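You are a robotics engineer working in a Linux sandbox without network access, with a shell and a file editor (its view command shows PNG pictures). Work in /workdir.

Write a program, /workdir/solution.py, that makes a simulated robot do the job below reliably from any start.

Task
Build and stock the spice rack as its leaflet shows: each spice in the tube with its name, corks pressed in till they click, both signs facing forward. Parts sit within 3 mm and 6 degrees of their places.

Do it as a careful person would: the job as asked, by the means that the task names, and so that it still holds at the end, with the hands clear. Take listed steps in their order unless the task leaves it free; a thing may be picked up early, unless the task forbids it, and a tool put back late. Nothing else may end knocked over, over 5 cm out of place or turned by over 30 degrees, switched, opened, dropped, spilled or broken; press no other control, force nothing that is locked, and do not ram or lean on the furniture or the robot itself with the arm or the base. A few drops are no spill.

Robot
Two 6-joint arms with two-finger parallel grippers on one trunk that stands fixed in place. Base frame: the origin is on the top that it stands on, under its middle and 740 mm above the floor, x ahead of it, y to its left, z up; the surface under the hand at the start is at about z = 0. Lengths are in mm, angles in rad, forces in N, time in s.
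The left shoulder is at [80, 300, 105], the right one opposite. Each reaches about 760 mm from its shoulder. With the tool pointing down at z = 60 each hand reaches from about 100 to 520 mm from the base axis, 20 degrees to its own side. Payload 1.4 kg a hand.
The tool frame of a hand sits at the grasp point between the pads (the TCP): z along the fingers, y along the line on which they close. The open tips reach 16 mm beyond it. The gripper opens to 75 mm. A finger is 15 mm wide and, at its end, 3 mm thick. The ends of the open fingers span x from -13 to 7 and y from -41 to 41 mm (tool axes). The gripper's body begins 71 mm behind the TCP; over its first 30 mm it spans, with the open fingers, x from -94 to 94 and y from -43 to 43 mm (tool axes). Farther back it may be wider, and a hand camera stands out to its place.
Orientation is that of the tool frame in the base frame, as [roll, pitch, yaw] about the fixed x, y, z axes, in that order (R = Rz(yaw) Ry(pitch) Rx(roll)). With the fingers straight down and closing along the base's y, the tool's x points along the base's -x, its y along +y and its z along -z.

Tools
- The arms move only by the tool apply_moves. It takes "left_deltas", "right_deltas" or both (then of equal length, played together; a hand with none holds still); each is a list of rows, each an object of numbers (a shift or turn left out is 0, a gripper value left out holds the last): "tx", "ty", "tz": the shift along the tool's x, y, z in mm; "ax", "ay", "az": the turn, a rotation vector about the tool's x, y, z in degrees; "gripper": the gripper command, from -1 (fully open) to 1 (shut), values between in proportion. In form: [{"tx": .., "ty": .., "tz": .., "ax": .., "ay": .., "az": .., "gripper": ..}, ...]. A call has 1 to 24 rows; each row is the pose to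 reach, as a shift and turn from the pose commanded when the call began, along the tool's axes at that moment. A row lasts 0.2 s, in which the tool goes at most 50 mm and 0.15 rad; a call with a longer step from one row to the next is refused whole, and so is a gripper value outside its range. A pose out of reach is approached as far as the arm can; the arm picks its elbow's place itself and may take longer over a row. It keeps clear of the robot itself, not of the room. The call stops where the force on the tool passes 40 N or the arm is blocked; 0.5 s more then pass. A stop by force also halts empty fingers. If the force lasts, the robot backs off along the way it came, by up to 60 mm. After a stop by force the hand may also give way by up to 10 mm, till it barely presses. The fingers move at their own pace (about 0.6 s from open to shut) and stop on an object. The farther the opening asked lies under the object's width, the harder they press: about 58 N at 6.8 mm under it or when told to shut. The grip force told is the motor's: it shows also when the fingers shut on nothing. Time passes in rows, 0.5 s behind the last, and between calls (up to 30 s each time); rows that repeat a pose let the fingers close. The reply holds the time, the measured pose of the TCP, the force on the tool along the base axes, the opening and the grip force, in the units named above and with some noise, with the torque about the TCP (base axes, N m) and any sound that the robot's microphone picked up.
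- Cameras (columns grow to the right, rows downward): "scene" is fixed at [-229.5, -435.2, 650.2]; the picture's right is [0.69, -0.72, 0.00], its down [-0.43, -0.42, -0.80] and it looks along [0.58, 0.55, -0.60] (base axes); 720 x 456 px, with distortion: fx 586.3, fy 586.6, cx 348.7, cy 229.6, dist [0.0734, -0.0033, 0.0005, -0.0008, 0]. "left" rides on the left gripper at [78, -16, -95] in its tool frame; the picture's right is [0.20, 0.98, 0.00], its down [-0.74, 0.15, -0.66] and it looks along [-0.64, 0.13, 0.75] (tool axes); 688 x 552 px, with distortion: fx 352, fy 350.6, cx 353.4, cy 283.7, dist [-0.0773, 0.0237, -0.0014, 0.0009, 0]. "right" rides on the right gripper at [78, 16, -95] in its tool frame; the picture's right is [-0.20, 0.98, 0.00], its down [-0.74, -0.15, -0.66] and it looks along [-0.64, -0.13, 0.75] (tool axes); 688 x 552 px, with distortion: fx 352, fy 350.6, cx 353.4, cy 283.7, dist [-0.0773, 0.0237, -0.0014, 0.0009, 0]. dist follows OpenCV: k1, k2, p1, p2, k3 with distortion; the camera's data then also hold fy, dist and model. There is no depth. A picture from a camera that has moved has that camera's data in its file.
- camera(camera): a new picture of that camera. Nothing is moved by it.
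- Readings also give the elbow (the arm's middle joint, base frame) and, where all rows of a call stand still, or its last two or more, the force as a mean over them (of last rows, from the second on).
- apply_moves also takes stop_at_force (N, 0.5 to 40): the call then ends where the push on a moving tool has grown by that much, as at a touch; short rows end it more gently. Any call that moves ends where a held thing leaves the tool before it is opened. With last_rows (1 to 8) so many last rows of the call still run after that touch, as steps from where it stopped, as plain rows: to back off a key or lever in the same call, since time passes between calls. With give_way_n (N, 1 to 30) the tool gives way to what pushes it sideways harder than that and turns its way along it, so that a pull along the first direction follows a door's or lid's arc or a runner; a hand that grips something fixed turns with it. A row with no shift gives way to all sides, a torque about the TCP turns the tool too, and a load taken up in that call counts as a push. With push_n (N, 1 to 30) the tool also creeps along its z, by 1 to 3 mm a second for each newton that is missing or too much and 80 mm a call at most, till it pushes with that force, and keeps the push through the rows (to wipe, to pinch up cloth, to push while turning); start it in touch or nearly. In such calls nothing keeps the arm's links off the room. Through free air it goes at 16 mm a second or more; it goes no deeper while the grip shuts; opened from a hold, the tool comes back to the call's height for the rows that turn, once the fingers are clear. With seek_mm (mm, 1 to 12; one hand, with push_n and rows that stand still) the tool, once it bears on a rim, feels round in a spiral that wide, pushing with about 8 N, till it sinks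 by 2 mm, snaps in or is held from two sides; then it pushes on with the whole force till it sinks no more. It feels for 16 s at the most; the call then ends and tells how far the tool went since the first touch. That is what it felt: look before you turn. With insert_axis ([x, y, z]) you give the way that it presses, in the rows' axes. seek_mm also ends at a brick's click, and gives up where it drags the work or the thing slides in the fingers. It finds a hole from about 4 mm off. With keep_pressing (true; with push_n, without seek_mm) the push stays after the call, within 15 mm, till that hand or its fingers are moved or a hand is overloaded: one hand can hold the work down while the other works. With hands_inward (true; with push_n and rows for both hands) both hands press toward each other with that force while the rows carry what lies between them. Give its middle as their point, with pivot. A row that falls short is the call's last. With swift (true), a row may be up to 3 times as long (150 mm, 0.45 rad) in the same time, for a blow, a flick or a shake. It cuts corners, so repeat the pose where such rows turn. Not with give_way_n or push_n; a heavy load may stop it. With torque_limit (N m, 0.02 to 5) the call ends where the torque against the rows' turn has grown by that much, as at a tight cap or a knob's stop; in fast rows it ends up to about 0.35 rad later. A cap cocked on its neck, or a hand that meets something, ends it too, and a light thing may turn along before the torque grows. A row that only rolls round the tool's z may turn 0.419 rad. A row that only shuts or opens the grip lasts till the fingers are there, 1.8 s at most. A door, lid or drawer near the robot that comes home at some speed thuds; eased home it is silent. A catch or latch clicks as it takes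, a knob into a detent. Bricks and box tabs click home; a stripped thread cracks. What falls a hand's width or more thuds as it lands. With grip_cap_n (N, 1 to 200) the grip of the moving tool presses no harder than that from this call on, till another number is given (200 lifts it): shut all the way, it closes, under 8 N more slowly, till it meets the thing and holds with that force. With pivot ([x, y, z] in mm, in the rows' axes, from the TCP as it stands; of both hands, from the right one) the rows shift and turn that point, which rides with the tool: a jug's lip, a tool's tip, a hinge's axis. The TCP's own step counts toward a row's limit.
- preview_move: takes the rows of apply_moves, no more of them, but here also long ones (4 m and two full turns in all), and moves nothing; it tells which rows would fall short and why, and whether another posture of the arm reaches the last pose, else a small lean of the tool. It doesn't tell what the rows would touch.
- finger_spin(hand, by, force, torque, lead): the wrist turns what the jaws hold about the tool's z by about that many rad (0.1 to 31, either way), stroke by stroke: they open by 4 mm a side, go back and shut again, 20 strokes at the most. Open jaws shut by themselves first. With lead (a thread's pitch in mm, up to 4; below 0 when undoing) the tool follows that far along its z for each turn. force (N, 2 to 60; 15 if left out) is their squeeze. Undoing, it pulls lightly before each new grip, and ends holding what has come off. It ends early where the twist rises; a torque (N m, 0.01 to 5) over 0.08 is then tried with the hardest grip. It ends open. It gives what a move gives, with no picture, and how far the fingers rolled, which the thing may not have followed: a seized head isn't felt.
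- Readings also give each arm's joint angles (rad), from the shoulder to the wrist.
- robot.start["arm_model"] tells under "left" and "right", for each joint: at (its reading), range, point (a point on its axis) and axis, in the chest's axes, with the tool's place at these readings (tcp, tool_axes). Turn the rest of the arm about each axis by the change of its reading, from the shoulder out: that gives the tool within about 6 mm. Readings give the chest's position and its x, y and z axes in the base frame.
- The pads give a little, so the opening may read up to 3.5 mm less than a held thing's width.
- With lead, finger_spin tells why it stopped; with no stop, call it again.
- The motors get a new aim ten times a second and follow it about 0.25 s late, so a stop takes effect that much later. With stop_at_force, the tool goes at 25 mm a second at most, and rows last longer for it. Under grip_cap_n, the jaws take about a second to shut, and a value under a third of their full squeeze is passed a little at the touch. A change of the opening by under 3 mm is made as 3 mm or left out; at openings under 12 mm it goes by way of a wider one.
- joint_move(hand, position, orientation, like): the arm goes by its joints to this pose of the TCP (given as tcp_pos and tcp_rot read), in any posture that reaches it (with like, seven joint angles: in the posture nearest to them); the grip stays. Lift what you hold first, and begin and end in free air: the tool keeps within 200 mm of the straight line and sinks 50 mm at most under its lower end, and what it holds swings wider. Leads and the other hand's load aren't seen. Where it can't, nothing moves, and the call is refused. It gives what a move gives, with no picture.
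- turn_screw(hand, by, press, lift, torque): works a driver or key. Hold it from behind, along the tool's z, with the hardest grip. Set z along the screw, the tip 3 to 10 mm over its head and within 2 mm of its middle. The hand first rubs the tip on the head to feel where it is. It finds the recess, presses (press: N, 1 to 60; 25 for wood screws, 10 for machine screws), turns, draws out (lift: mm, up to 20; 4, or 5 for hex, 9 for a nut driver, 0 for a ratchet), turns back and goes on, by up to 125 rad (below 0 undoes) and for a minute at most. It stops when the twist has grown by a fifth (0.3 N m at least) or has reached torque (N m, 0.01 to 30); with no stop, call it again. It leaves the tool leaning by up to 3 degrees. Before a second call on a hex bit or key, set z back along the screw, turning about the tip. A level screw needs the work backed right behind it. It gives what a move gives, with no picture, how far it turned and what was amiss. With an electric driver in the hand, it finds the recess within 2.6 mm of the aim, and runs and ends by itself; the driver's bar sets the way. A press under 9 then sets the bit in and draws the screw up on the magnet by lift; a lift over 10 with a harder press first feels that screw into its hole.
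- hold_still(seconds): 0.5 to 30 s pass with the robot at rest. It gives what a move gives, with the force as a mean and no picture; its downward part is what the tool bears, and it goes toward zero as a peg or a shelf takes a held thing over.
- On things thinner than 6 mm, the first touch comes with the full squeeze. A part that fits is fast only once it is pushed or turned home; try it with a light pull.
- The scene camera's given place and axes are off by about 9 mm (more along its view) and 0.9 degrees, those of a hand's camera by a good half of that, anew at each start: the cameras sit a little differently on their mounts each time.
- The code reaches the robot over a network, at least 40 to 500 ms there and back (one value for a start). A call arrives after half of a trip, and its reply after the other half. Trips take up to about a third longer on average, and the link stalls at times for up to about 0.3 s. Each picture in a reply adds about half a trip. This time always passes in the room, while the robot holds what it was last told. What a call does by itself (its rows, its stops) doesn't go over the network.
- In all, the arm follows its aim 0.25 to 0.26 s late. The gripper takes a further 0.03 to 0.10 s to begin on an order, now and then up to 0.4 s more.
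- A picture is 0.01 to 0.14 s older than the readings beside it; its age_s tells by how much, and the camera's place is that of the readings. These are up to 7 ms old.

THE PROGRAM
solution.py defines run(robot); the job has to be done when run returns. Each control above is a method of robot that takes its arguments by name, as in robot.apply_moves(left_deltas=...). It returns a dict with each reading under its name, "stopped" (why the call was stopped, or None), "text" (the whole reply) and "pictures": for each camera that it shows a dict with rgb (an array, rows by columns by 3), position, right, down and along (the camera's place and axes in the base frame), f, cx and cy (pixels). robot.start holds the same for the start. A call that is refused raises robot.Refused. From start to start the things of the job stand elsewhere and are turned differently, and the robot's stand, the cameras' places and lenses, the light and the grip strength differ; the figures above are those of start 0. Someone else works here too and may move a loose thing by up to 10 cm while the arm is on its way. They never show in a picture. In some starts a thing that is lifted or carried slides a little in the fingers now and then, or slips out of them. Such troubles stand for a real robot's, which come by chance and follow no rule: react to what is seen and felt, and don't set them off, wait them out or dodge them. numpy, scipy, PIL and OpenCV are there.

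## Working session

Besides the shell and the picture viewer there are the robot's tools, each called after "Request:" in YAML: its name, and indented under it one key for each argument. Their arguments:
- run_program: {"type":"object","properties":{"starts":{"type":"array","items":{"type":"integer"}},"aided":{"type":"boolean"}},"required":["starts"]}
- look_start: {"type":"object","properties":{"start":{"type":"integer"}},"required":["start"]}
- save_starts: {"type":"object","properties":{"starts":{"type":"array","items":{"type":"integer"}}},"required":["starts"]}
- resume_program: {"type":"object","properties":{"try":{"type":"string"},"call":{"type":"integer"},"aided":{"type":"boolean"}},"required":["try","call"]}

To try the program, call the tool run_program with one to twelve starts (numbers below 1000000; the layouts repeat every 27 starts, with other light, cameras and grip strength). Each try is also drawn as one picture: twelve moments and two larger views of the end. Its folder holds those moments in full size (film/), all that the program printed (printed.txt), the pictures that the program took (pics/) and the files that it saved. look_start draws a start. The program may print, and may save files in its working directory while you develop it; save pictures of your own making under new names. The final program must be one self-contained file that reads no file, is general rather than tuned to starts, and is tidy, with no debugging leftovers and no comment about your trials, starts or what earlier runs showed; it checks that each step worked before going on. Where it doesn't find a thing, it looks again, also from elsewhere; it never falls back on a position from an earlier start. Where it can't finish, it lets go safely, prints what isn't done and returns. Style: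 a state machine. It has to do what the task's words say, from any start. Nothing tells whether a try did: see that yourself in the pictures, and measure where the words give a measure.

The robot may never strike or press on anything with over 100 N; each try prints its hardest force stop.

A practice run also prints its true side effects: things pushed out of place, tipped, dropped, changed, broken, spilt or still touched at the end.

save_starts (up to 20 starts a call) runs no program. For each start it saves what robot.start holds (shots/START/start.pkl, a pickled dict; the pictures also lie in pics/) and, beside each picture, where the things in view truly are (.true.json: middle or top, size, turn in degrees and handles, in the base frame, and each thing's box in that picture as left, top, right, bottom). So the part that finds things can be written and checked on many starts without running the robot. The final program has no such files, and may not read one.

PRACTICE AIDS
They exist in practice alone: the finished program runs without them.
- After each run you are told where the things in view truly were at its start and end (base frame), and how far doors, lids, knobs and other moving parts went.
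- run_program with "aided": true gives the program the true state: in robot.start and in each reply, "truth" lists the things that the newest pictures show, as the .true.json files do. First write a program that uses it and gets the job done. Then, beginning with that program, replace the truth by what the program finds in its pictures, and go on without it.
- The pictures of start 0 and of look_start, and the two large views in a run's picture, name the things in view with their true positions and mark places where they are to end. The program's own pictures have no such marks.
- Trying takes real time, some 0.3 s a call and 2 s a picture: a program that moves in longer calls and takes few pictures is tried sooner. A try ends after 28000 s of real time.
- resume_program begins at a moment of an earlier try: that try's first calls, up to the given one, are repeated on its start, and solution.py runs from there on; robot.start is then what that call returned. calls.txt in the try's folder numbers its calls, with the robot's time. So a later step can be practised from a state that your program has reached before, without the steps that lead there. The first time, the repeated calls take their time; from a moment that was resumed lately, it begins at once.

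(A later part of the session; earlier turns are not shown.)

```bash
cd /workdir && cat lib/90_job.py
```

```text
# ---------------------------------------------------------------------------------------------
# The job
# ---------------------------------------------------------------------------------------------

SURVEY_POSES = {
    "left": ((85, 280, 200, 20, -90, 35), (80, 260, 200, 15, 10, 20), (45, 330, 210, 15, 80, 15), (25, 240, 200, 15, 0, 0),
             (45, 220, 240, 30, -100, 10), (10, 310, 240, 25, -110, 25), (-5, 300, 210, 15, -40, 15),
             (-5, 200, 210, 18, 20, -15), (-30, 220, 200, 15, -20, 0), (-25, 320, 210, 25, -110, 35),
             (-45, 240, 220, 25, -110, 15), (-55, 260, 200, 15, -10, 10), (-40, 340, 200, 20, 40, -15),
             (-65, 170, 240, 35, 110, 0)),
    "right": ((-5, 240, 200, 15, -90, -5), (5, 300, 210, 15, -30, 15), (10, 210, 200, 15, 20, -15), (35, 220, 200, 15, -10, 0),
              (30, 230, 220, 30, 90, -25), (40, 330, 220, 25, 110, -35), (60, 270, 220, 35, 110, -35),
              (55, 260, 200, 15, 10, -10), (45, 340, 200, 20, -40, 15), (65, 170, 240, 35, -110, 0))}
SEARCH_RADII = (90, 160, 300, 600)
PECKS = ((0, 0), (-1, 0), (1, 0), (-2, 0), (2, 0), (0, 1), (0, -1), (-3, 0), (3, 0), (-1, 1), (1, -1), (-1, -1), (1, 1),
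         (0, 2), (0, -2))
GRIP_SPREADS = ((2.5, 0.6, 1.2, 0.5, 0.7, 0.5), (5, 0.6, 5, 0.5, 7, 0.5), (12, 0.6, 12, 0.5, 20, 0.5))
HELD_SIGN_SPREAD = np.array([1.5, 0.6, 1.2, 0.5 * DEG, 0.7 * DEG, 0.5 * DEG])
TIPPING_PUSHES = (3.2, 3.8, 3.0, 4.4, 3.5, 2.6, 5.0, 4.0, 2.0, 3.2)
MOST_TRIES = 9
MOST_RETAKES = 3
MOST_TROUBLES = 40


class State(Enum):
    WAKE = auto()
    SURVEY = auto()
    SEARCH = auto()
    CHOOSE = auto()
    REACH = auto()
    GRASP = auto()
    TURN = auto()
    REPLAN = auto()
    CARRY = auto()
    AIM = auto()
    INSERT = auto()
    WITHDRAW = auto()
    PRESS = auto()
    BALANCE = auto()
    SET_DOWN = auto()
    REGRIP = auto()
    RELEASE = auto()
    CHECK = auto()
    INSPECT = auto()
    RECOVER = auto()
    GIVE_UP = auto()
    DONE = auto()


class Job:
    """The state machine. Each state is the method of its name, which returns the next state.

    One arm works at a time, while the other is parked. It moves part along legs; hold is the hold that it is
    making for or has, and way_back the pose to which it can draw back in a straight line. A part that is
    only put aside is to end far from the points away_from.
    """

    def __init__(self, robot):
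        self.arms = [Arm(robot, hand) for hand in SIDE]
        self.bench = Bench()
        self.stage = State.WAKE
        self.part = self.wanted = self.hold = self.way_back = self.away_from = None
        self.legs = []
        self.carrying = False
        self.pecks = 0
        self.tries = Counter()
        self.retakes = Counter()
        self.searches = Counter()

    def run(self):
        state, troubles = State.WAKE, 0
        while state is not State.DONE:
            try:
                state = getattr(self, state.name.lower())()
            except Exception as trouble:
                print(f"{state.name}: {trouble}")
                troubles += 1 if self.stage is State.CHOOSE else MOST_TROUBLES / 4
                state = State.RECOVER if troubles < MOST_TROUBLES else State.GIVE_UP

    # Getting about

    def load(self):
        return apply(inv(self.hold.grip.tool), self.part.shape.cloud) if self.carrying else None

    def way_to(self, q):
        arm, bench = self.arm, self.bench
        return route(arm, q, bench.obstacles(), self.load()) or route(arm, q, bench.things(), self.load())

    def travel(self, q, way=None):
        arm = self.arm
        way = way or self.way_to(q)
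        if way is None:
            arm.shunned.append(q)
            raise Trouble(f"the {arm.hand} arm has no free way")
        self.way_back = None
        if not arm.anchored:
            arm.anchor()
        arm.follow(way)
        if np.abs(arm.q - q).max() > 6 * DEG:
            arm.barred.append(q)
            arm.anchor()
            raise Trouble(f"the {arm.hand} arm fell short")

    def use(self, arm):
        if arm is not self.arm:
            self.travel(parking(self.arm.hand))
            self.arm = arm

    def look_over(self, points, weights, count):
        """New pictures from wherever the points can be seen best."""
        arms = [self.arm] if self.carrying else self.arms
        chosen = choose_lookouts(arms, points, weights, self.bench.obstacles(), count, self.load())
        pictures = []
        for arm, q in sorted(chosen, key=lambda option: option[0] is not self.arm):
            self.use(arm)
            if way := self.way_to(q):
                self.travel(q, way)
                pictures.append(arm.picture())
        return pictures

    def look_at(self, parts, count):
        points = np.vstack([apply(part.T, part.shape.edges[::8, :3]) for part in parts])
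        return self.look_over(points, np.ones(len(points)), count)

    # Finding out where things are

    def wake(self):
        """Lifts the hands off the table, and finds how their cameras sit."""
        for arm in self.arms:
            if arm.T[2, 3] < 200:
                arm.rise()
            arm.anchor()
            for swing in (25, 0, 45):
                arm.follow([inverse(arm.hand, polar_pose(arm.hand, swing * SIDE[arm.hand], 250, 300, 65))])
                if arm.find_camera() > 0.6:
                    break
            arm.follow([parking(arm.hand)])
        self.stage = State.SURVEY
        return State.SURVEY

    def survey(self):
        pictures = []
        for arm in self.arms:
            for numbers in SURVEY_POSES[arm.hand]:
                arm.follow([inverse(arm.hand, polar_pose(arm.hand, *numbers))])
                pictures.append(arm.picture())
            arm.follow([parking(arm.hand)])
        self.bench = Bench()
        self.bench.learn(pictures)
        self.stage = State.CHOOSE
        return State.CHOOSE

    def search(self):
        """Looks for a part, first near where it was last known to be, and each time farther afield."""
        bench, part, self.wanted = self.bench, self.wanted, None
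        rounds, turn_in_round = divmod(self.searches[part], len(SEARCH_RADII))
        radius = SEARCH_RADII[turn_in_round]
        self.searches[part] += 1
        if part.last_place is None:
            weights = bench.unseen * np.exp(-(norm(TABLE_POINTS - bench.centre()) / 350) ** 2)
        else:
            weights = np.exp(-(norm((TABLE_POINTS - part.last_place)[:, :2]) / radius) ** 2)
            weights *= bench.unseen + 0.1 if turn_in_round > 1 else 1
        pictures = self.look_over(TABLE_POINTS, weights, 6)
        bench.look_for(part, pictures, radius, rounds > 0)
        print(f"{part.name}: {'not found' if part.T is None else 'found'}")
        if part.put_in and (part.kind.drop and turn_in_round if part.T is None else bench.is_seated(part)):
            part.fitted, part.T = True, bench.seat(part)
        return State.REPLAN if self.carrying else State.CHOOSE

    # Deciding what to do next

    def choose(self):
        bench = self.bench
        if bench.base.T is not None and bench.base.T[0, 1] > (0.9 if self.tries[bench.base] < 6 else 0):
            bench.base.fitted = True
        waiting = [part for part in bench.parts if not part.fitted]
        if not waiting:
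            return State.INSPECT
        due = [part for part in waiting if part.step == waiting[0].step]
        for part in waiting:
            if part.T is None and self.searches[part] < len(SEARCH_RADII) * (2 if part in due else 1):
                self.wanted = part
                return State.SEARCH
        due = [part for part in due if part.T is not None and self.tries[part] < MOST_TRIES]
        for part in sorted(due, key=lambda part: self.tries[part]):
            if self.begin(part):
                return State.REACH
        for part in due:
            self.tries[part] += 1
            if (other := self.blocker(part)) and self.begin(other, bench.ends(part)):
                return State.REACH
        for part in due:
            if part.shape.round and self.tries[part] > 2:
                bench.miss(part)
            elif part is not bench.base:
                part.lose()
        return State.CHOOSE if due else State.GIVE_UP

    def begin(self, part, away_from=None):
        """Plans a part's trip. Returns whether there is one."""
        self.part, self.away_from, self.legs = part, away_from, self.plan(part, away_from)
        self.tries[part] += bool(self.legs)
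        return bool(self.legs)

    def plan(self, part, away_from=None, without=()):
        """The legs that take a part to its seat, or else to the table away from some points; or None."""
        bench = self.bench
        for things in (bench.obstacles(part, *without), bench.things(part, *without)):
            for _ in range(25):
                start = InHand(self.hold) if self.carrying else bench.site(part, part.T, things)
                if part is bench.base:
                    legs = plan_turn(self.arms, part, start, things)
                elif away_from is None:
                    legs = plan_trip(self.arms, part, start, bench.seat_site(part, things), things)
                else:
                    legs = plan_aside(self.arms, part, start, things, away_from)
                if legs is None:
                    break
                if all(hold.allowed(hold.arm is self.arm) for leg in legs for hold in (leg.pick, leg.place) if hold.cost):
                    return legs
        return None

    def blocker(self, part):
        """A loose part that keeps this one from being taken or from being put in; or None."""
        loose = [other for other in self.bench.parts[1:]
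                 if other is not part and other.T is not None and other.kind.rests and not other.fitted]
        loose.sort(key=lambda other: other.shape.distance(apply(inv(other.T), self.bench.ends(part))).min())
        return next((other for n, other in enumerate(loose[:5]) if self.plan(part, without=loose[:n + 1])), None)

    def replan(self):
        """Plans the rest of the trip for the part as it is held now."""
        self.tries[self.part] += 1 / 3
        if self.tries[self.part] > MOST_TRIES:
            return State.GIVE_UP
        self.legs = self.plan(self.part, self.away_from) or self.legs
        self.legs[0].place.grip = self.hold.grip
        return State.CARRY

    def off_plan(self):
        """Whether the part has slid in the fingers, or its place has moved, by more than the plan allows for."""
        planned = self.legs[0].place
        slip = untwist(inv(planned.grip.tool) @ self.hold.grip.tool)
        return norm(slip[:3]) > 6 or norm(slip[3:]) > 4 * DEG or norm((planned.T - self.hold.T)[:2, 3]) > 10

    # Picking a part up

    def reach(self):
        """Brings the open hand near the part, and looks whether it is still there."""
        hold = self.hold = self.legs[0].pick
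        self.use(hold.arm)
        self.arm.open_to(hold.grip.opening)
        self.travel(self.arm.angles(hold.outside()))
        self.aim_at_part((2.5, 5, 12))
        return State.GRASP

    def aim_at_part(self, reaches):
        """Moves the aim to where the part is. If it has been missed there before and found again, the fingers decide."""
        bench, part, hold = self.bench, self.part, self.hold
        T = bench.spot(self.arm.picture(), part, hold.T, reaches)
        if T is not None:
            moved = farthest_shift(part.shape, T, hold.T)
            part.T = hold.T = T
            if moved > 10:
                raise Trouble(f"the {part.name} has been moved")
        elif not bench.misses_at(hold.T):
            bench.miss(part)
            raise Trouble(f"the {part.name} isn't where it was")

    def grasp(self):
        """Puts the fingers round the part, and has a last look from there."""
        arm, hold = self.arm, self.hold
        self.way_back = hold.outside()
        arm.slide(hold.outside())
        self.part.handled = True
        arm.slide(shifted(hold.tool(), 3 * unit(hold.back)))
        arm.settle(hold.tool(), tolerance=1.0)
        self.aim_at_part((1.5, 4))
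        arm.settle(hold.tool(), tolerance=1.0)
        return self.take()

    def take(self):
        """Shuts the fingers on the part and, unless it is the base, lifts it out."""
        arm, hold, part = self.arm, self.hold, self.part
        arm.shut(part.kind.squeeze)
        if not hold.grip.fits(arm.gap):
            self.bench.miss(part)
            raise Trouble(f"the fingers missed the {part.name}")
        hold.grip = hold.grip.as_taken(inv(hold.T) @ arm.T)
        self.searches[part] = 0
        if self.legs[0].way:
            return State.TURN
        part.T = part.last_pose = None
        self.carrying, self.way_back = True, hold.tool(hold.rise)
        arm.slide(hold.tool(hold.rise), 0.15)
        self.look_at_grip()
        return State.CARRY

    def turn(self):
        """Slides the base round on the table, bearing down on it a little. It gives too little hold to be carried."""
        arm, hold, leg = self.arm, self.hold, self.legs[0]
        try:
            arm.follow([arm.angles(shifted(T, (hold.T[2, 3] - 1.5) * Z) @ hold.grip.tool) for T in leg.way[1:]], 0.25)
            arm.ease(arm.T, 8, 0.3)
        finally:
            self.part.T, hold.back = hold.part_pose(), leg.place.back
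            hold.T, self.way_back = self.part.T, shifted(arm.T, hold.back)
            self.bench.fix_rack()
        return State.RELEASE

    def look_at_grip(self):
        """Makes sure that the part is in the hand, and finds how it sits there. Returns the picture."""
        arm, hold, part = self.arm, self.hold, self.part
        if not hold.grip.holds(arm.gap):
            raise Trouble(f"the {part.name} has left the fingers")
        picture = arm.picture()
        T, fit = locate_widely(picture, part.shape, hold.part_pose(), GRIP_SPREADS, self.bench.things(), arm.T, (4, 2))
        if fit.support > 0.3:
            hold.grip = replace(hold.grip, tool=inv(T) @ arm.T)
        return picture

    # Putting it in its place

    def carry(self):
        self.hold = replace(self.legs[0].place, grip=self.hold.grip)
        if self.off_plan():
            return State.REPLAN
        self.travel(self.arm.angles(self.hold.tool(self.hold.rise)))
        self.pecks, self.arm.heard, self.part.put_in = 0, "", False
        return State.AIM if len(self.legs) == 1 and self.away_from is None else State.SET_DOWN

    def aim_at_seat(self):
        """Looks at the held part and at the rack together, and moves the aim to where the seat is.

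        A spice is let go so high that the fingertips stay out of its tube. Returns the picture.
        """
        bench, hold, part = self.bench, self.hold, self.part
        picture = self.look_at_grip()
        load = Thing(part.name, part.shape, hold.part_pose())
        if not bench.locate_rack(picture, hold.T[:3, 3], [load]) and not self.searches[bench.base]:
            self.wanted, bench.base.last_place = bench.base, bench.base.middle()
            raise Trouble("the rack isn't where it was")
        seat = min(part.kind.alike(bench.seat(part)), key=lambda T: norm(T[:3, :3] - hold.T[:3, :3]).sum())
        hold.T = shifted(seat, part.kind.drop * Z)
        if part.host.shape is TUBE:
            hold.T = shifted(hold.T, bench.tube_sway(picture, part.host, [load]))
        if part.kind.drop:
            tips = apply(hold.T @ hold.grip.tool, FINGER_PIECES[0])[:, 2].min()
            hold.T = shifted(hold.T, max(0.0, apply(part.host.T, (TUBE.height + 4) * Z)[2] - tips) * Z)
        return picture

    def aim(self):
        """Hovers the part over its seat. A sign is canted, so that one corner has to find the slot first."""
        arm, hold, kind = self.arm, self.hold, self.part.kind
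        self.way_back = hold.tool(hold.rise)
        if self.pecks >= len(PECKS):
            arm.shunned.append(arm.angles(hold.tool()))
            raise Trouble(f"the {self.part.name} doesn't go in")
        hold.cant = hold.best_cant(kind.cant)
        for _ in range(2):
            self.aim_at_seat()
            if self.off_plan():
                self.bench.fix_rack()
                return State.REPLAN
            hold.nudge = self.peck()
            arm.settle(hold.tool(kind.entry - kind.drop + abs(hold.cant) * kind.shape.solids[0].half[0] + 3), hold.foot())
        return State.INSERT

    def peck(self):
        """How far beside the seat to aim, after meeting its rim: across a slot, else mostly along the line of sight."""
        hold, kind, (first, second) = self.hold, self.part.kind, PECKS[self.pecks]
        if hold.cant:
            return np.array([kind.sweep * (second / 2 - np.sign(hold.cant)), 0.9 * first - 0.6, 0])
        ahead = unit((hold.T[:3, 3] - self.arm.calibration.camera(self.arm.q)[:3, 3]) * [1, 1, 0])
        return ((kind.recession + 1.3 * first) * ahead + 1.3 * second * np.cross(Z, ahead)) @ hold.T[:3, :3]

    def sink(self, height, step=10):
        """Lowers the held part, never more than a step beyond where it has got to. Returns whether it got nearly that low."""
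        while True:
            aim = max(height, self.hold.height() - step)
            self.arm.ease(self.hold.tool(aim), 16)
            if self.hold.height() > aim + 4.5 or aim == height:
                return self.hold.height() < height + 5

    def insert(self):
        hold, kind = self.hold, self.part.kind
        rim = kind.entry - kind.drop
        if hold.cant:
            self.sink(rim - 1)
            hold.nudge[0] = math.copysign(0.8 * kind.sweep, hold.cant)
            self.arm.ease(hold.tool(rim - 1))
            hold.nudge[0], hold.cant = 0.6 * hold.nudge[0], 0.0
        if self.sink(rim - 6) and hold.height() < rim - 2.5:
            if self.sink(0 if kind.drop else -2) and kind.drop:
                self.arm.settle(hold.tool(), hold.foot())
        maybe_home = hold.height() < kind.doubt + 1 or self.clicked() or kind.shape is HEADER
        return State.PRESS if maybe_home else State.WITHDRAW

    def withdraw(self):
        self.pecks += 1
        self.arm.slide(self.hold.tool(self.hold.rise), 0.1)
        return State.AIM

    def clicked(self):
        return "snap" in self.arm.heard or "click" in self.arm.heard

    def press(self):
        """Pushes the part home, a cork till it clicks, and takes the load off again."""
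        arm, hold, part = self.arm, self.hold, self.part
        for force in part.kind.pushes * (3 if part.shape is CORK else 1):
            if not self.clicked():
                with contextlib.suppress(Stopped):
                    arm.ease(arm.T, 10, 0.6, -force * Z, hold.foot())
        if part.kind.pushes:
            arm.ease(arm.T, 8, 0.6)
        if not self.clicked():
            picture = self.aim_at_seat()
            if part.shape is HEADER:
                self.gauge_sign(picture)
            if hold.height() > part.kind.doubt:
                return State.WITHDRAW
        part.put_in = True
        return State.BALANCE if part.shape is HEADER else State.RELEASE

    def gauge_sign(self, picture):
        """The tall sign can slide in the fingers all but unseen. Decides whether it stands in its slot or on the rim."""
        hold, T = self.hold, self.hold.part_pose()
        frame = pose(T[:3, :3], self.arm.T[:3, 3])
        options = []
        for slide in grid([0, self.part.kind.entry], np.linspace(-3, 3, 5)).sum(1) - hold.height():
            found, fit = locate([picture], HEADER, shifted(T, slide * Z), HELD_SIGN_SPREAD, self.bench.things(), (), frame)
            options.append((fit.support - 0.005 * abs(slide), found))
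        hold.grip = replace(hold.grip, tool=inv(max(options, key=lambda option: option[0])[1]) @ self.arm.T)

    def balance(self):
        """Leaves the tall sign resting on the back wall of its slot, all but upright, and looks whether it stays so."""
        arm, hold, part = self.arm, self.hold, self.part
        hold.nudge = apply(inv(hold.T), hold.part_pose()[:3, 3]) * [1, 0, 1]
        standing = hold.T @ pose(None, hold.nudge)
        hold.nudge[1] = 2.5
        for attempt, push in enumerate(2 * TIPPING_PUSHES):
            if attempt:
                arm.shut(part.kind.squeeze)
            self.tip_back(standing, push)
            picture = arm.picture()
            self.bench.locate_rack(picture, hold.T[:3, 3], [Thing(part.name, HEADER, standing)])
            seat = self.bench.seat(part)
            T, fit = self.bench.locate_sign(picture, part, seat)
            if fit.support > 0.5 and 0.5 < apply(inv(seat) @ T, HEADER.middle)[1] < np.interp(attempt, (2, 16), (2.2, 3.3)):
                break
        return State.RELEASE

    def tip_back(self, standing, push):
        """Leans the sign forward to lever its foot to the back wall, lets go, and has one finger push it past the upright."""
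        arm, hold = self.arm, self.hold
        arm.ease(standing @ pose(rot_x(3 * DEG), (0, 2, 0.5)) @ hold.grip.as_taken(inv(standing) @ arm.T).tool, 10, 0.6)
        arm.open_to(hold.grip.width + 2 * RELEASE_PLAY)
        for backward, rows in ((RELEASE_PLAY - 4, 6), (RELEASE_PLAY + push, 16), (hold.nudge[1], 8)):
            arm.ease(standing @ pose(None, backward * Y) @ hold.grip.tool, rows, 0.3)

    def set_down(self):
        """Puts the part on the table, feeling for it."""
        arm, hold = self.arm, self.hold
        self.way_back = hold.tool(hold.rise)
        self.look_at_grip()
        if self.off_plan():
            return State.REPLAN
        arm.settle(hold.tool(12), hold.foot(), 1.0)
        self.sink(-15, 6)
        arm.ease(arm.T, 8, 0.6)
        height = hold.height()
        if height > 7:
            arm.shunned.append(arm.angles(hold.tool()))
            raise Trouble(f"something is under the {self.part.name}")
        if self.legs[1:] and not self.part.kind.rests:
            return State.REGRIP
        for other in (hold, *(leg.pick for leg in self.legs[1:2])):
            other.T = shifted(other.T, height * Z)
        return State.RELEASE

    def regrip(self):
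        """Takes another hold of a sign that stands on the table, between loosened fingers."""
        arm, new = self.arm, self.legs[1].pick
        way = regrip_way(self.hold, new, self.bench.things())
        if way is None:
            raise Trouble(f"the fingers can't get round the {self.part.name}")
        self.hold, self.legs = new, self.legs[1:]
        arm.open_to(LOOSE_GAP)
        arm.follow(way, 0.2)
        arm.settle(new.tool(), tolerance=1.0)
        self.part.T = new.T
        return self.take()

    def release(self):
        arm, hold, part = self.arm, self.hold, self.part
        arm.open_to(min(OPEN, hold.grip.width + 2 * RELEASE_PLAY))
        self.carrying, part.T, self.way_back = False, hold.T, hold.outside()
        part.fitted = part.put_in
        arm.slide(hold.outside(), 0.15)
        self.legs = self.legs[1:]
        return State.REACH if self.legs else State.CHECK

    # Checking the work

    def check(self):
        """Looks whether the part is in its seat: from where the hand is, and if in doubt from elsewhere."""
        bench, part = self.bench, self.part
        for arm in self.arms:
            arm.shunned.clear()
        self.searches[bench.base] = 0
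        if part is bench.base and not bench.locate_rack(self.arm.picture(), part.middle()):
            part.lose()
            return State.CHOOSE
        bench.fix_rack()
        if not part.fitted:
            return State.CHOOSE
        doubtful = self.verify([part], [self.arm.picture()])
        print(f"{part.name}: {'not seen in place' if doubtful else 'in place'}")
        return State.CHOOSE

    def verify(self, parts, pictures):
        """Takes back a part that a closer look doesn't show in its place either. Returns those that stay in doubt.

        What is under the corks has been checked before, and stays where it is.
        """
        bench, doubtful = self.bench, []
        verdicts = bench.judge(parts, pictures)
        corked = any(cork.fitted for cork in bench.step(6))
        for part in parts:
            buried = corked and part.step < 6
            if part in verdicts and verdicts[part].miss <= part.kind.play or buried and part not in verdicts:
                continue
            verdict = bench.judge([part], pictures + self.look_at([part], 2)).get(part)
            if verdict is None or verdict.miss <= part.kind.play:
                continue
            if not buried and self.retakes[part] < MOST_RETAKES:
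                self.retakes[part] += 1
                part.fitted, part.T = False, bench.base.T @ verdict.on_base
                if verdict.miss == math.inf:
                    part.lose()
                raise Trouble(f"the {part.name} isn't in its place")
            doubtful.append(part.name)
        return doubtful

    def inspect(self):
        """Looks the finished rack over, and takes the hand away."""
        parts = self.bench.parts
        doubtful = self.verify(parts[1:], self.look_at(parts, 3))
        self.travel(parking(self.arm.hand))
        print("The spice rack is built and stocked." + (f" Not seen in place: {', '.join(doubtful)}." if doubtful else ""))
        return State.DONE

    # When things go wrong

    def recover(self):
        """Notes whether the hand still has its part, and lets it get clear."""
        arm, part = self.arm, self.part
        if not arm.anchored:
            arm.anchor()
        if self.carrying:
            arm.shut(part.kind.squeeze)
            if not self.hold.grip.holds(arm.gap):
                self.carrying, part.T, part.last_place = False, None, self.hold.part_pose()[:3, 3]
                self.way_back = None if self.way_back is None else shifted(arm.T, self.hold.back)
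        if self.way_back is not None:
            way_back, self.way_back = self.way_back, None
            if not self.carrying:
                arm.open_to(self.hold.grip.opening)
            arm.slide(way_back, 0.15)
        return State.SEARCH if self.wanted else State.REPLAN if self.carrying else self.stage

    def put_away(self):
        self.away_from, self.legs = (), self.plan(self.part, ())
        if self.legs and self.carry() is State.SET_DOWN and self.set_down() is State.RELEASE:
            self.release()

    def let_go(self):
        """Lowers the held part till it touches something, and opens the fingers."""
        if self.carrying:
            self.hold = Hold(self.arm, self.hold.grip, self.hold.part_pose(), 1.0)
            with contextlib.suppress(Trouble):
                self.sink(-300, 8)
            self.arm.open_to(min(OPEN, self.hold.grip.width + 2 * RELEASE_PLAY))
            self.carrying = False
            self.arm.slide(self.arm.T @ pose(None, -40 * Z))

    def give_up(self):
        steps = (self.put_away, self.let_go) if self.carrying else ()
        for step in (*steps, lambda: self.travel(parking(self.arm.hand))):
                step()
        print("Not done: " + (", ".join(part.name for part in self.bench.parts if not part.fitted) or "the last look"))
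        return State.DONE


def run(robot):
    Job(robot).run()
```

```bash
cd /workdir && cat lib/60_parts.py lib/70_arm.py
```

```text
# ---------------------------------------------------------------------------------------------
# The parts of the job
# ---------------------------------------------------------------------------------------------

STANDING = np.eye(4)


@dataclass(eq=False)
class Grip:
    """A way to hold a part: the tool's pose in the part's frame. With a skew, the pads aren't square to the part yet."""
    shape: Shape
    tool: np.ndarray
    width: float
    opening: float
    cost: float
    give: float = 4.5
    exit_angles: tuple = (0, 30, -30, 60, -60, 85, -85)
    skew: np.ndarray = None

    def fits(self, gap):
        """Whether the shut fingers stand as far apart as they would on the part."""
        return self.holds(gap) and self.width - self.give < gap < self.width + 2.5

    def holds(self, gap):
        """Whether there is anything between the shut fingers."""
        return gap > min(self.width / 3, 4)

    def as_taken(self, tool):
        """The grip that comes of shutting at this pose: the pads centre the part and square it up."""
        x, _, z, _, tilt, _ = untwist(inv(self.tool) @ tool)
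        square = self.tool if self.skew is None else inv(self.skew) @ self.tool
        return replace(self, tool=square @ twist([x, 0, z, 0, tilt, 0]), skew=None)

    def exits(self):
        """The straight moves that take the fingers off the part, in tool axes."""
        found = []
        for way in (rot_y(angle * DEG) @ -Z for angle in self.exit_angles):
            for distance in range(40, 125, 5):
                tool = self.tool @ pose(None, distance * way)
                if palm_clearance(self.shape, tool) < 8:
                    break
                if self.shape.distance(apply(tool, np.vstack(FINGER_PIECES[:2]))).min() > 10:
                    found.append(distance * way)
                    break
        return found


def make_grip(shape, point, heading, tilt, width, cost, floor=-math.inf, play=9.0, depth=14.0):
    """A grip on a point that lies so deep between the fingers, which reach no lower than floor."""
    R = rot_z(heading * DEG) @ rot_y(math.pi - tilt * DEG)
    T = pose(R, point - R @ [-2, 0, 16 - depth])
    T[2, 3] += max(0.0, floor - apply(T, FINGER_PIECES[0])[:, 2].min())
    return Grip(shape, T, width, min(OPEN, width + 2 * play), cost)


def leaning_grips(shape, point, heading, tilts, best_tilt, width, **options):
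    return [make_grip(shape, point, heading, tilt, width, abs(tilt - best_tilt) / 25, **options) for tilt in tilts]


def fallen(shape):
    """The pose of a thing that has fallen over about its y."""
    return pose(rot_y(90 * DEG), (-shape.height / 2, 0, shape.solids[0].half[0]))


def fallen_grips(shape, height, width):
    """Grips on a fallen thing at so far from its foot. Those that lean towards its top can stand it up again."""
    rest = fallen(shape)
    grips = (make_grip(shape, apply(rest, height * Z), heading, tilt * side, width, 2.5 + abs(tilt - 28) / 25, 0, depth=8)
             for (heading, side), tilt in itertools.product(((0, -1), (180, 1)), range(0, 43, 7)))
    return [replace(grip, tool=inv(rest) @ grip.tool) for grip in grips]


def palm_clearance(shape, tool):
    """How near the palm comes to a part between the fingers."""
    return shape.distance(apply(tool, PALM_SECTION)).min()


def header_grips():
    """Grips by the faces, from above or from a side, each with the fingers as far in as the palm allows."""
    grips = []
    for heading, tilt, off in itertools.product((0, 180), range(-60, 101, 10), (0, 15, 30)):
        places = ((side * off, 0, z) for z in range(95, 165, 5) for side in (1, -1))
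        tried = (make_grip(HEADER, p, heading, tilt, 3, off / 15 + abs(tilt) / 40, play=11) for p in places)
        grips += itertools.islice((grip for grip in tried if palm_clearance(HEADER, grip.tool) > 10), 1)
    return grips


@dataclass(eq=False)
class Kind:
    """How a sort of part is handled."""
    shape: Shape
    grips: list
    turns: int                      # in how many turns about its z it looks alike
    entry: float = 0.0              # how far over its seat it meets the rim
    pushes: tuple = ()              # the forces that are tried to seat it
    drop: float = 0.0               # how far over its seat it is let go
    recession: float = 0.0          # how much farther off its rounded or ragged top makes it look
    squeeze: float = 200.0          # the most that it bears
    rests: tuple = (STANDING,)      # the poses in which it can stay on the table
    reversible: bool = False        # whether its two ends are alike
    leans: tuple = (0.0,)           # how it may lean on its way into a slot or out of one
    cant: float = 0.0               # by how much one corner is lowered to find a slot
    sweep: float = 0.0              # how far that corner is moved to find the slot's end
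    doubt: float = 4.0              # how far over its seat it may seem to be when it is home
    play: float = 2.8               # how far off its seat it may look once it has been let go
    slouch: float = 0.0             # how far its middle leans back when it rests in its slot
    likeness: float = 0.4           # the least share of its edges that a close look has to show
    tint_play: float = 0.35         # how far off its tint may look

    def alike(self, T):
        poses = [T @ pose(rot_z(2 * math.pi * k / self.turns)) for k in range(self.turns)]
        if self.reversible and abs(T[2, 2]) < 0.7:
            poses += [P @ pose(rot_x(math.pi), self.shape.height * Z) for P in poses]
        return poses


def rolling_kind(shape, grips, height, **options):
    """The kind of a round part, which is taken so far from its foot if it has fallen over."""
    return Kind(shape, grips + fallen_grips(shape, height, grips[0].width), 24, rests=(STANDING, fallen(shape)), **options)


def stick_kind(shape, recession):
    floor = shape.height - 20
    grips = leaning_grips(shape, (floor + 12) * Z, 0, range(0, 71, 7), 20, 12, floor=floor, play=11)
    return rolling_kind(shape, grips, floor + 9, entry=101, drop=105 - floor, recession=recession, reversible=True)


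def cork_grips():
    """Grips on the cap. To get at a cork by the arm's own foot, some take it farther out, leaning back or sideways too."""
    grips = {tilt: make_grip(CORK, (4.5 * (tilt < -10), 0, 19), 0, tilt, 30, abs(tilt - 14) / 25, 11.5, depth=7)
             for tilt in range(-42, 50, 7)}
    skews = [pose(rot_x(angle * DEG), 19 * (Z - rot_x(angle * DEG) @ Z)) for angle in (-11, 11)]
    return [*grips.values(), *(replace(grips[tilt], tool=skew @ grips[tilt].tool, cost=3.5, skew=skew)
                               for tilt in (-21, -35) for skew in skews)]


def rail_grips():
    """Grips across the rail, best at its middle. With no room on one side, a finger goes into the middle hole."""
    across = [make_grip(RAIL, (x, 0, 6), 0, tilt, 48, abs(tilt - 5) / 25 + abs(x) / 13, 2, play=11, depth=7)
              for x in (0, -22, 22, -44, 44) for tilt in range(-42, 43, 7)]
    by_wall = [make_grip(RAIL, (min(tilt / 5 - 3, 0), y, 6), 0, tilt, 12.5, 7 + abs(tilt - 21) / 15, 1.5, play=7, depth=5)
               for y in (-18.5, 18.5) for tilt in range(0, 43, 7)]
    return across + [replace(grip, exit_angles=(0,)) for grip in by_wall]


def base_grips():
    """Grips on a wall between two sockets, with a finger in each."""
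    grips = (make_grip(BASE, (x, side * (tilt / 6 - 2.5), 15), 90 * side, tilt, 33, abs(tilt) / 10, 12.5, play=7, depth=2)
             for x, side, tilt in itertools.product((-26, 26), (-1, 1), (-8, 0, 8)))
    return [replace(grip, give=11, exit_angles=(0,)) for grip in grips]


BASE_KIND = Kind(BASE, base_grips(), 1, likeness=0.55)
UPRIGHT_KIND = Kind(UPRIGHT, leaning_grips(UPRIGHT, 48 * Z, 90, range(0, 50, 7), 20, 12, floor=20, play=10)
                    + fallen_grips(UPRIGHT, 49, 46), 2, 11, (12,), rests=(STANDING, fallen(UPRIGHT)), reversible=True)
RAIL_KIND = Kind(RAIL, rail_grips(), 2, 12, (12,), likeness=0.66)
TUBE_KIND = rolling_kind(TUBE, leaning_grips(TUBE, 91 * Z, 0, range(-42, 71, 7), 20, 28, floor=77), 90,
                         entry=72, pushes=(5,), tint_play=0.62)
CORK_KIND = rolling_kind(CORK, cork_grips(), 18, entry=10.5, pushes=(12, 20, 26, 32), tint_play=0.2)
BARK_KIND, PODS_KIND, STALK_KIND = stick_kind(BARK, 0.3), stick_kind(PODS, 1.1), stick_kind(STALK, 2.1)
PRICE_KIND = Kind(PRICE, leaning_grips(PRICE, (0, -5, 31), 90, range(40, 61, 5), 50, 60, floor=18), 1, 12, (3,),
                  squeeze=10, rests=(), cant=6 * DEG, sweep=2)
HEADER_KIND = Kind(HEADER, header_grips(), 1, 12, (4,), rests=(), leans=(0.0, 5 * DEG, -5 * DEG),
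                   cant=6 * DEG, sweep=5, doubt=6, play=3.9, slouch=2)


@dataclass(eq=False)
class Thing:
    name: str
    shape: Shape
    T: np.ndarray = None
    last_pose: np.ndarray = None
    last_place: np.ndarray = None

    def middle(self):
        return apply(self.T, self.shape.middle)

    def holds(self, T):
        """Whether a thing at that pose has its foot in this one."""
        return self.T is not None and self.shape.distance(apply(inv(self.T), T[:3, 3])) < 0

    def lose(self):
        self.last_place, self.last_pose, self.T = self.middle(), self.T, None


class Part(Thing):
    """A part of the kit. Its seat is given in the frame of the base, and its host is the part that it goes into.

    It is handled once the fingers have been at it, put in once they have seated it, and fitted once they have let go.
    """

    def __init__(self, name, kind, step, tint, seat=ORIGIN, host=None):
        super().__init__(name, kind.shape)
        self.kind, self.step, self.tint, self.host = kind, step, np.array(tint), host
        self.seat = pose(None, seat)
        self.handled = self.put_in = self.fitted = False

    def expects(self, sighting):
        """How much a sighting gains or loses by how likely it is that the lost part is there, and lies that way."""
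        if self.last_place is None:
            return 0.0
        fell = not stands_upright(sighting.T) and not self.handled
        return np.interp(norm((sighting.middle - self.last_place)[:2]), (120, 300), (0.08, -0.08)) - 0.1 * fell


class Stand(Thing):
    """A block in which parts wait. It has places for them by their steps."""

    def __init__(self, name, shape, places):
        super().__init__(name, shape)
        self.places = places


def kit():
    """The parts, with their steps in the leaflet and their tints."""
    base = Part("rack base", BASE_KIND, 1, (-0.54, -0.94))
    uprights = [Part(f"{side} upright", UPRIGHT_KIND, 2, (-0.50, -1.01), (x, 0, 11), base)
                for side, x in (("left", -MORTISE_X), ("right", MORTISE_X))]
    rail = Part("top rail", RAIL_KIND, 3, (-0.39, -0.76), (0, 0, 70), base)
    bands = {"red": (-0.64, -1.01), "blue": (0.08, 0.28), "green": (0.08, -0.47)}
    tubes = [Part(f"{colour} tube", TUBE_KIND, 4, tint, (x, 0, 10), rail) for (colour, tint), x in zip(bands.items(), SOCKET_X)]
    sticks = (("cinnamon", BARK_KIND, (-0.51, -0.97)), ("vanilla", PODS_KIND, (-0.29, -0.69)),
              ("lemongrass", STALK_KIND, (-0.11, -0.76)))
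    spices = [Part(name, kind, 5, tint, tube.seat[:3, 3] + 4 * Z, tube) for (name, kind, tint), tube in zip(sticks, tubes)]
    corks = [Part(f"cork of the {tube.name}", CORK_KIND, 6, (-0.31, -0.76), tube.seat[:3, 3] + 94.5 * Z, tube) for tube in tubes]
    signs = [Part("price sign", PRICE_KIND, 7, (-0.28, -0.90), (0, -SLOT_Y, 10), base),
             Part("header sign", HEADER_KIND, 7.5, (-0.17, -0.42), (0, SLOT_Y, 10), base)]
    return [base, *uprights, rail, *tubes, *spices, *corks, *signs]


def stands():
    return [Stand("card stand", CARD_STAND, {2: [(-28, -5, 6), (28, -5, 6)], 7: [(0, -72, 5)], 7.5: [(0, 69, 5)]}),
            Stand("filling stand", FILLING_STAND, {step: [(x, y, 5) for y in (-90, 0, 90)] for step, x in ((4, -30), (5, 31))})]

# ---------------------------------------------------------------------------------------------
# An arm
# ---------------------------------------------------------------------------------------------

MOST_ROWS = 24
SHAKE = np.array([0.6, 1, -1, 0.7, -0.7, 0.6]) * DEG


class Trouble(Exception):
    """A step didn't work."""


class Stopped(Trouble):
    """The robot ended a move early."""


def floats(values):
    return [float(v) for v in values]


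def drawn_back(T, out, up, back, lean):
    """A tool pose that is higher, farther back from the direction out and leaning more (in degrees)."""
    return pose(turn(np.cross(out, Z) * lean * DEG) @ T[:3, :3], T[:3, 3] + up * Z - back * out)


class Arm:
    """Moves an arm to true poses. q holds its joint readings and aim the joint angles that it was last told.

    barred lists the joint angles that it can't take, and shunned those at which the present part gave trouble.
    """

    def __init__(self, robot, hand):
        self.robot, self.hand = robot, hand
        self.heard = ""
        self.note(robot.start)
        self.aim = self.q
        self.bias = np.zeros(6)
        self.anchored = False
        self.barred, self.shunned = [], []
        self.calibration = Calibration(hand, np.eye(4))
        self.last_picture = None

    def note(self, reply):
        R = Rotation.from_euler("xyz", reply[f"{self.hand}_tcp_rot"]).as_matrix()
        self.q = inverse(self.hand, pose(R, reply[f"{self.hand}_tcp_pos"]))
        self.gap = reply[f"{self.hand}_finger_gap"]
        self.heard += str(reply.get("heard", ""))
        return reply

    def flange(self, q):
        return links(self.hand, q)[-1]

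    @property
    def T(self):
        return self.calibration.tool(self.q)

    def angles(self, T):
        q = self.calibration.angles(T)
        if q is None:
            raise Trouble(f"a pose is out of the {self.hand} arm's reach")
        return q

    def anchor(self):
        """Tells the arm to stay where it is, so that its command is known exactly."""
        T, aim = self.flange(self.q), self.q
        side = -SIDE[self.hand]
        like = np.insert(self.q * [side, 1, 1, 1, side, side] + [0, 0, 0, 0, math.pi / 2, 0], 2, 0)
        with contextlib.suppress(self.robot.Refused):
            reply = self.note(self.robot.joint_move(hand=self.hand, position=floats(T[:3, 3]), like=floats(like),
                                                    orientation=floats(Rotation.from_matrix(T[:3, :3]).as_euler("xyz"))))
            self.aim, self.bias, self.anchored = aim, np.zeros(6), not reply["stopped"]

    def rows(self, aims):
        back = inv(self.flange(self.aim))
        steps = (untwist(back @ self.flange(q)) / [1, 1, 1, DEG, DEG, DEG] for q in aims)
        return [dict(zip(("tx", "ty", "tz", "ax", "ay", "az"), floats(step))) for step in steps]

    def can_reach(self, q, other_parked):
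        """Asks whether the arm may go to these joint angles with the other arm parked, and bars them if not."""
        answer = self.robot.preview_move(**{f"{self.hand}_deltas": self.rows(np.linspace(self.aim, q, 7)[1:])})["text"]
        refused = "no clear posture" in answer and (other_parked or "other arm" not in answer)
        if refused:
            self.barred.append(q)
        return not refused

    def play(self, aims, grip=None, **options):
        """Plays one row for each set of joint angles."""
        aims = np.clip(aims, JOINT_LOW, JOINT_HIGH)
        for first in range(0, len(aims), MOST_ROWS):
            some = aims[first:first + MOST_ROWS]
            rows = self.rows(some)
            if grip is not None:
                rows[0]["gripper"] = float(grip)
            reply = self.note(self.robot.apply_moves(**{f"{self.hand}_deltas": rows}, **options))
            self.aim = some[-1]
            fell_short = "short by" in reply["text"]
            if fell_short:
                self.barred.append(self.q)
                self.shunned.append(aims[-1])
            if fell_short or reply["stopped"]:
                self.aim, self.anchored = self.q, False
                raise Stopped(f"the {self.hand} arm didn't get through: {reply['stopped'] or 'it fell short'}")

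    def follow(self, way, pace=0.8):
        """Goes through joint angles, starting and ending gently. If it ends well off its aim, its command is in doubt."""
        way = np.array([self.aim, *(q + self.bias for q in way)])
        fine = np.vstack([way[:1]] + [np.linspace(a, b, 9)[1:] for a, b in zip(way, way[1:])])
        steps = [untwist(inv(self.flange(a)) @ self.flange(b)) for a, b in zip(fine, fine[1:])]
        along = np.r_[0, np.cumsum([max(norm(s[:3]) / 45, norm(s[3:]) / 0.135, 1e-6) for s in steps])] / pace
        n = math.ceil(along[-1]) + 2
        speed = np.minimum(1, np.minimum(np.arange(n) + 1, n - np.arange(n)) / 3)
        marks = np.cumsum(speed) / speed.sum() * along[-1]
        self.play(np.array([np.interp(marks, along, joint) for joint in fine.T]).T)
        self.anchored &= bool(np.abs(self.q - self.aim).max() < 1.6 * DEG)

    def slide(self, T, pace=0.2):
        """Goes along the straight line to a pose."""
        here = self.calibration.tool(self.aim - self.bias)
        count = 2 + int(norm(T[:3, 3] - here[:3, 3]) / 15)
        self.follow([self.angles(between(here, T, (k + 1) / count)) for k in range(count)], pace)

    def ease(self, T, rows=8, shake=1.2, force=ORIGIN, point=ORIGIN):
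        """Goes straight to a pose in so many rows, with a fading shake that frees the joints from their friction.

        With a force, the aims lie as far beyond the pose as makes a point on the tool press with that force.
        """
        end = self.angles(T) + self.bias + force @ jacobian(self.hand, self.q, point) / STIFFNESS
        rows = max(rows, math.ceil(np.abs(end - self.aim).max() / (2.5 * DEG)))
        if rows > 18:
            raise Trouble(f"the {self.hand} arm is too far from where it should be")
        aims = np.linspace(self.aim, end, rows + 1)[1:]
        shake *= np.clip(berth(self.hand, end, self.gap) / 25 - 0.2, 0, 1)
        k = np.arange(MOST_ROWS)
        self.play(aims[np.minimum(k, rows - 1)] + (shake * (-1) ** k * (1 - k / k[-1]))[:, None] * SHAKE)

    def settle(self, T, point=ORIGIN, tolerance=0.5):
        """Brings a point on the tool to where T has it, in free air, and learns the arm's bias on the way."""
        def miss():
            return norm((apply(T, point) - apply(self.T, point)) * [1, 1, 0.5])

        for attempt in range(3):
            if miss() < tolerance and (attempt or norm(untwist(inv(T) @ self.T)[3:]) < 0.4 * DEG):
                return
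            if attempt:
                self.bias = np.clip(self.bias + 0.6 * (self.aim - self.q - self.bias), -1.5 * DEG, 1.5 * DEG)
            self.ease(T)
        if miss() > 4:
            self.shunned.append(self.q)
            self.bias, self.anchored = np.zeros(6), False
            raise Trouble(f"something is in the {self.hand} arm's way")

    def wait(self):
        self.play([self.aim] * 2)

    def open_to(self, gap):
        self.play([self.aim], grip=1 - 2 * gap / OPEN)

    def shut(self, squeeze):
        self.play([self.aim], grip=1, grip_cap_n=squeeze)
        self.wait()

    def snapshot(self):
        return self.robot.camera(camera=self.hand)["pictures"][self.hand]

    def picture(self):
        self.last_picture = Picture(self.snapshot(), self.calibration, self.gap)
        self.q = self.last_picture.q
        return self.last_picture

    def view(self, q):
        """A stand-in for the picture that the camera would take at these joint angles."""
        self.last_picture.clear_mask()
        view = copy.copy(self.last_picture)
        view.T = self.calibration.camera(q)
        return view

    def rise(self):
        """Goes up and back from where it starts, leaning as its wrist requires."""
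        T, out = self.T, rot_z(self.q[0]) @ X
        steps = ((20, 0, 1), (45, 0, 6), (70, 8, 12), (95, 25, 18), (110, 45, 22))
        self.follow([self.angles(drawn_back(T, out, *step)) for step in steps], 0.6)

    def find_camera(self):
        """Finds where the camera sits on the hand, from the fingers at several openings. Returns the fit's support."""
        shots = []
        for gap in (OPEN, OPEN / 2, OPEN / 10):
            self.open_to(gap)
            shots.append((self.snapshot(), self.gap, inv(self.flange(self.q))))
        told = twist(np.mean([untwist(back @ told_pose(data)) for data, _, back in shots], 0))
        self.calibration = Calibration(self.hand, told)
        return fit_mount(self.calibration, [Picture(data, self.calibration, gap) for data, gap, _ in shots])
```

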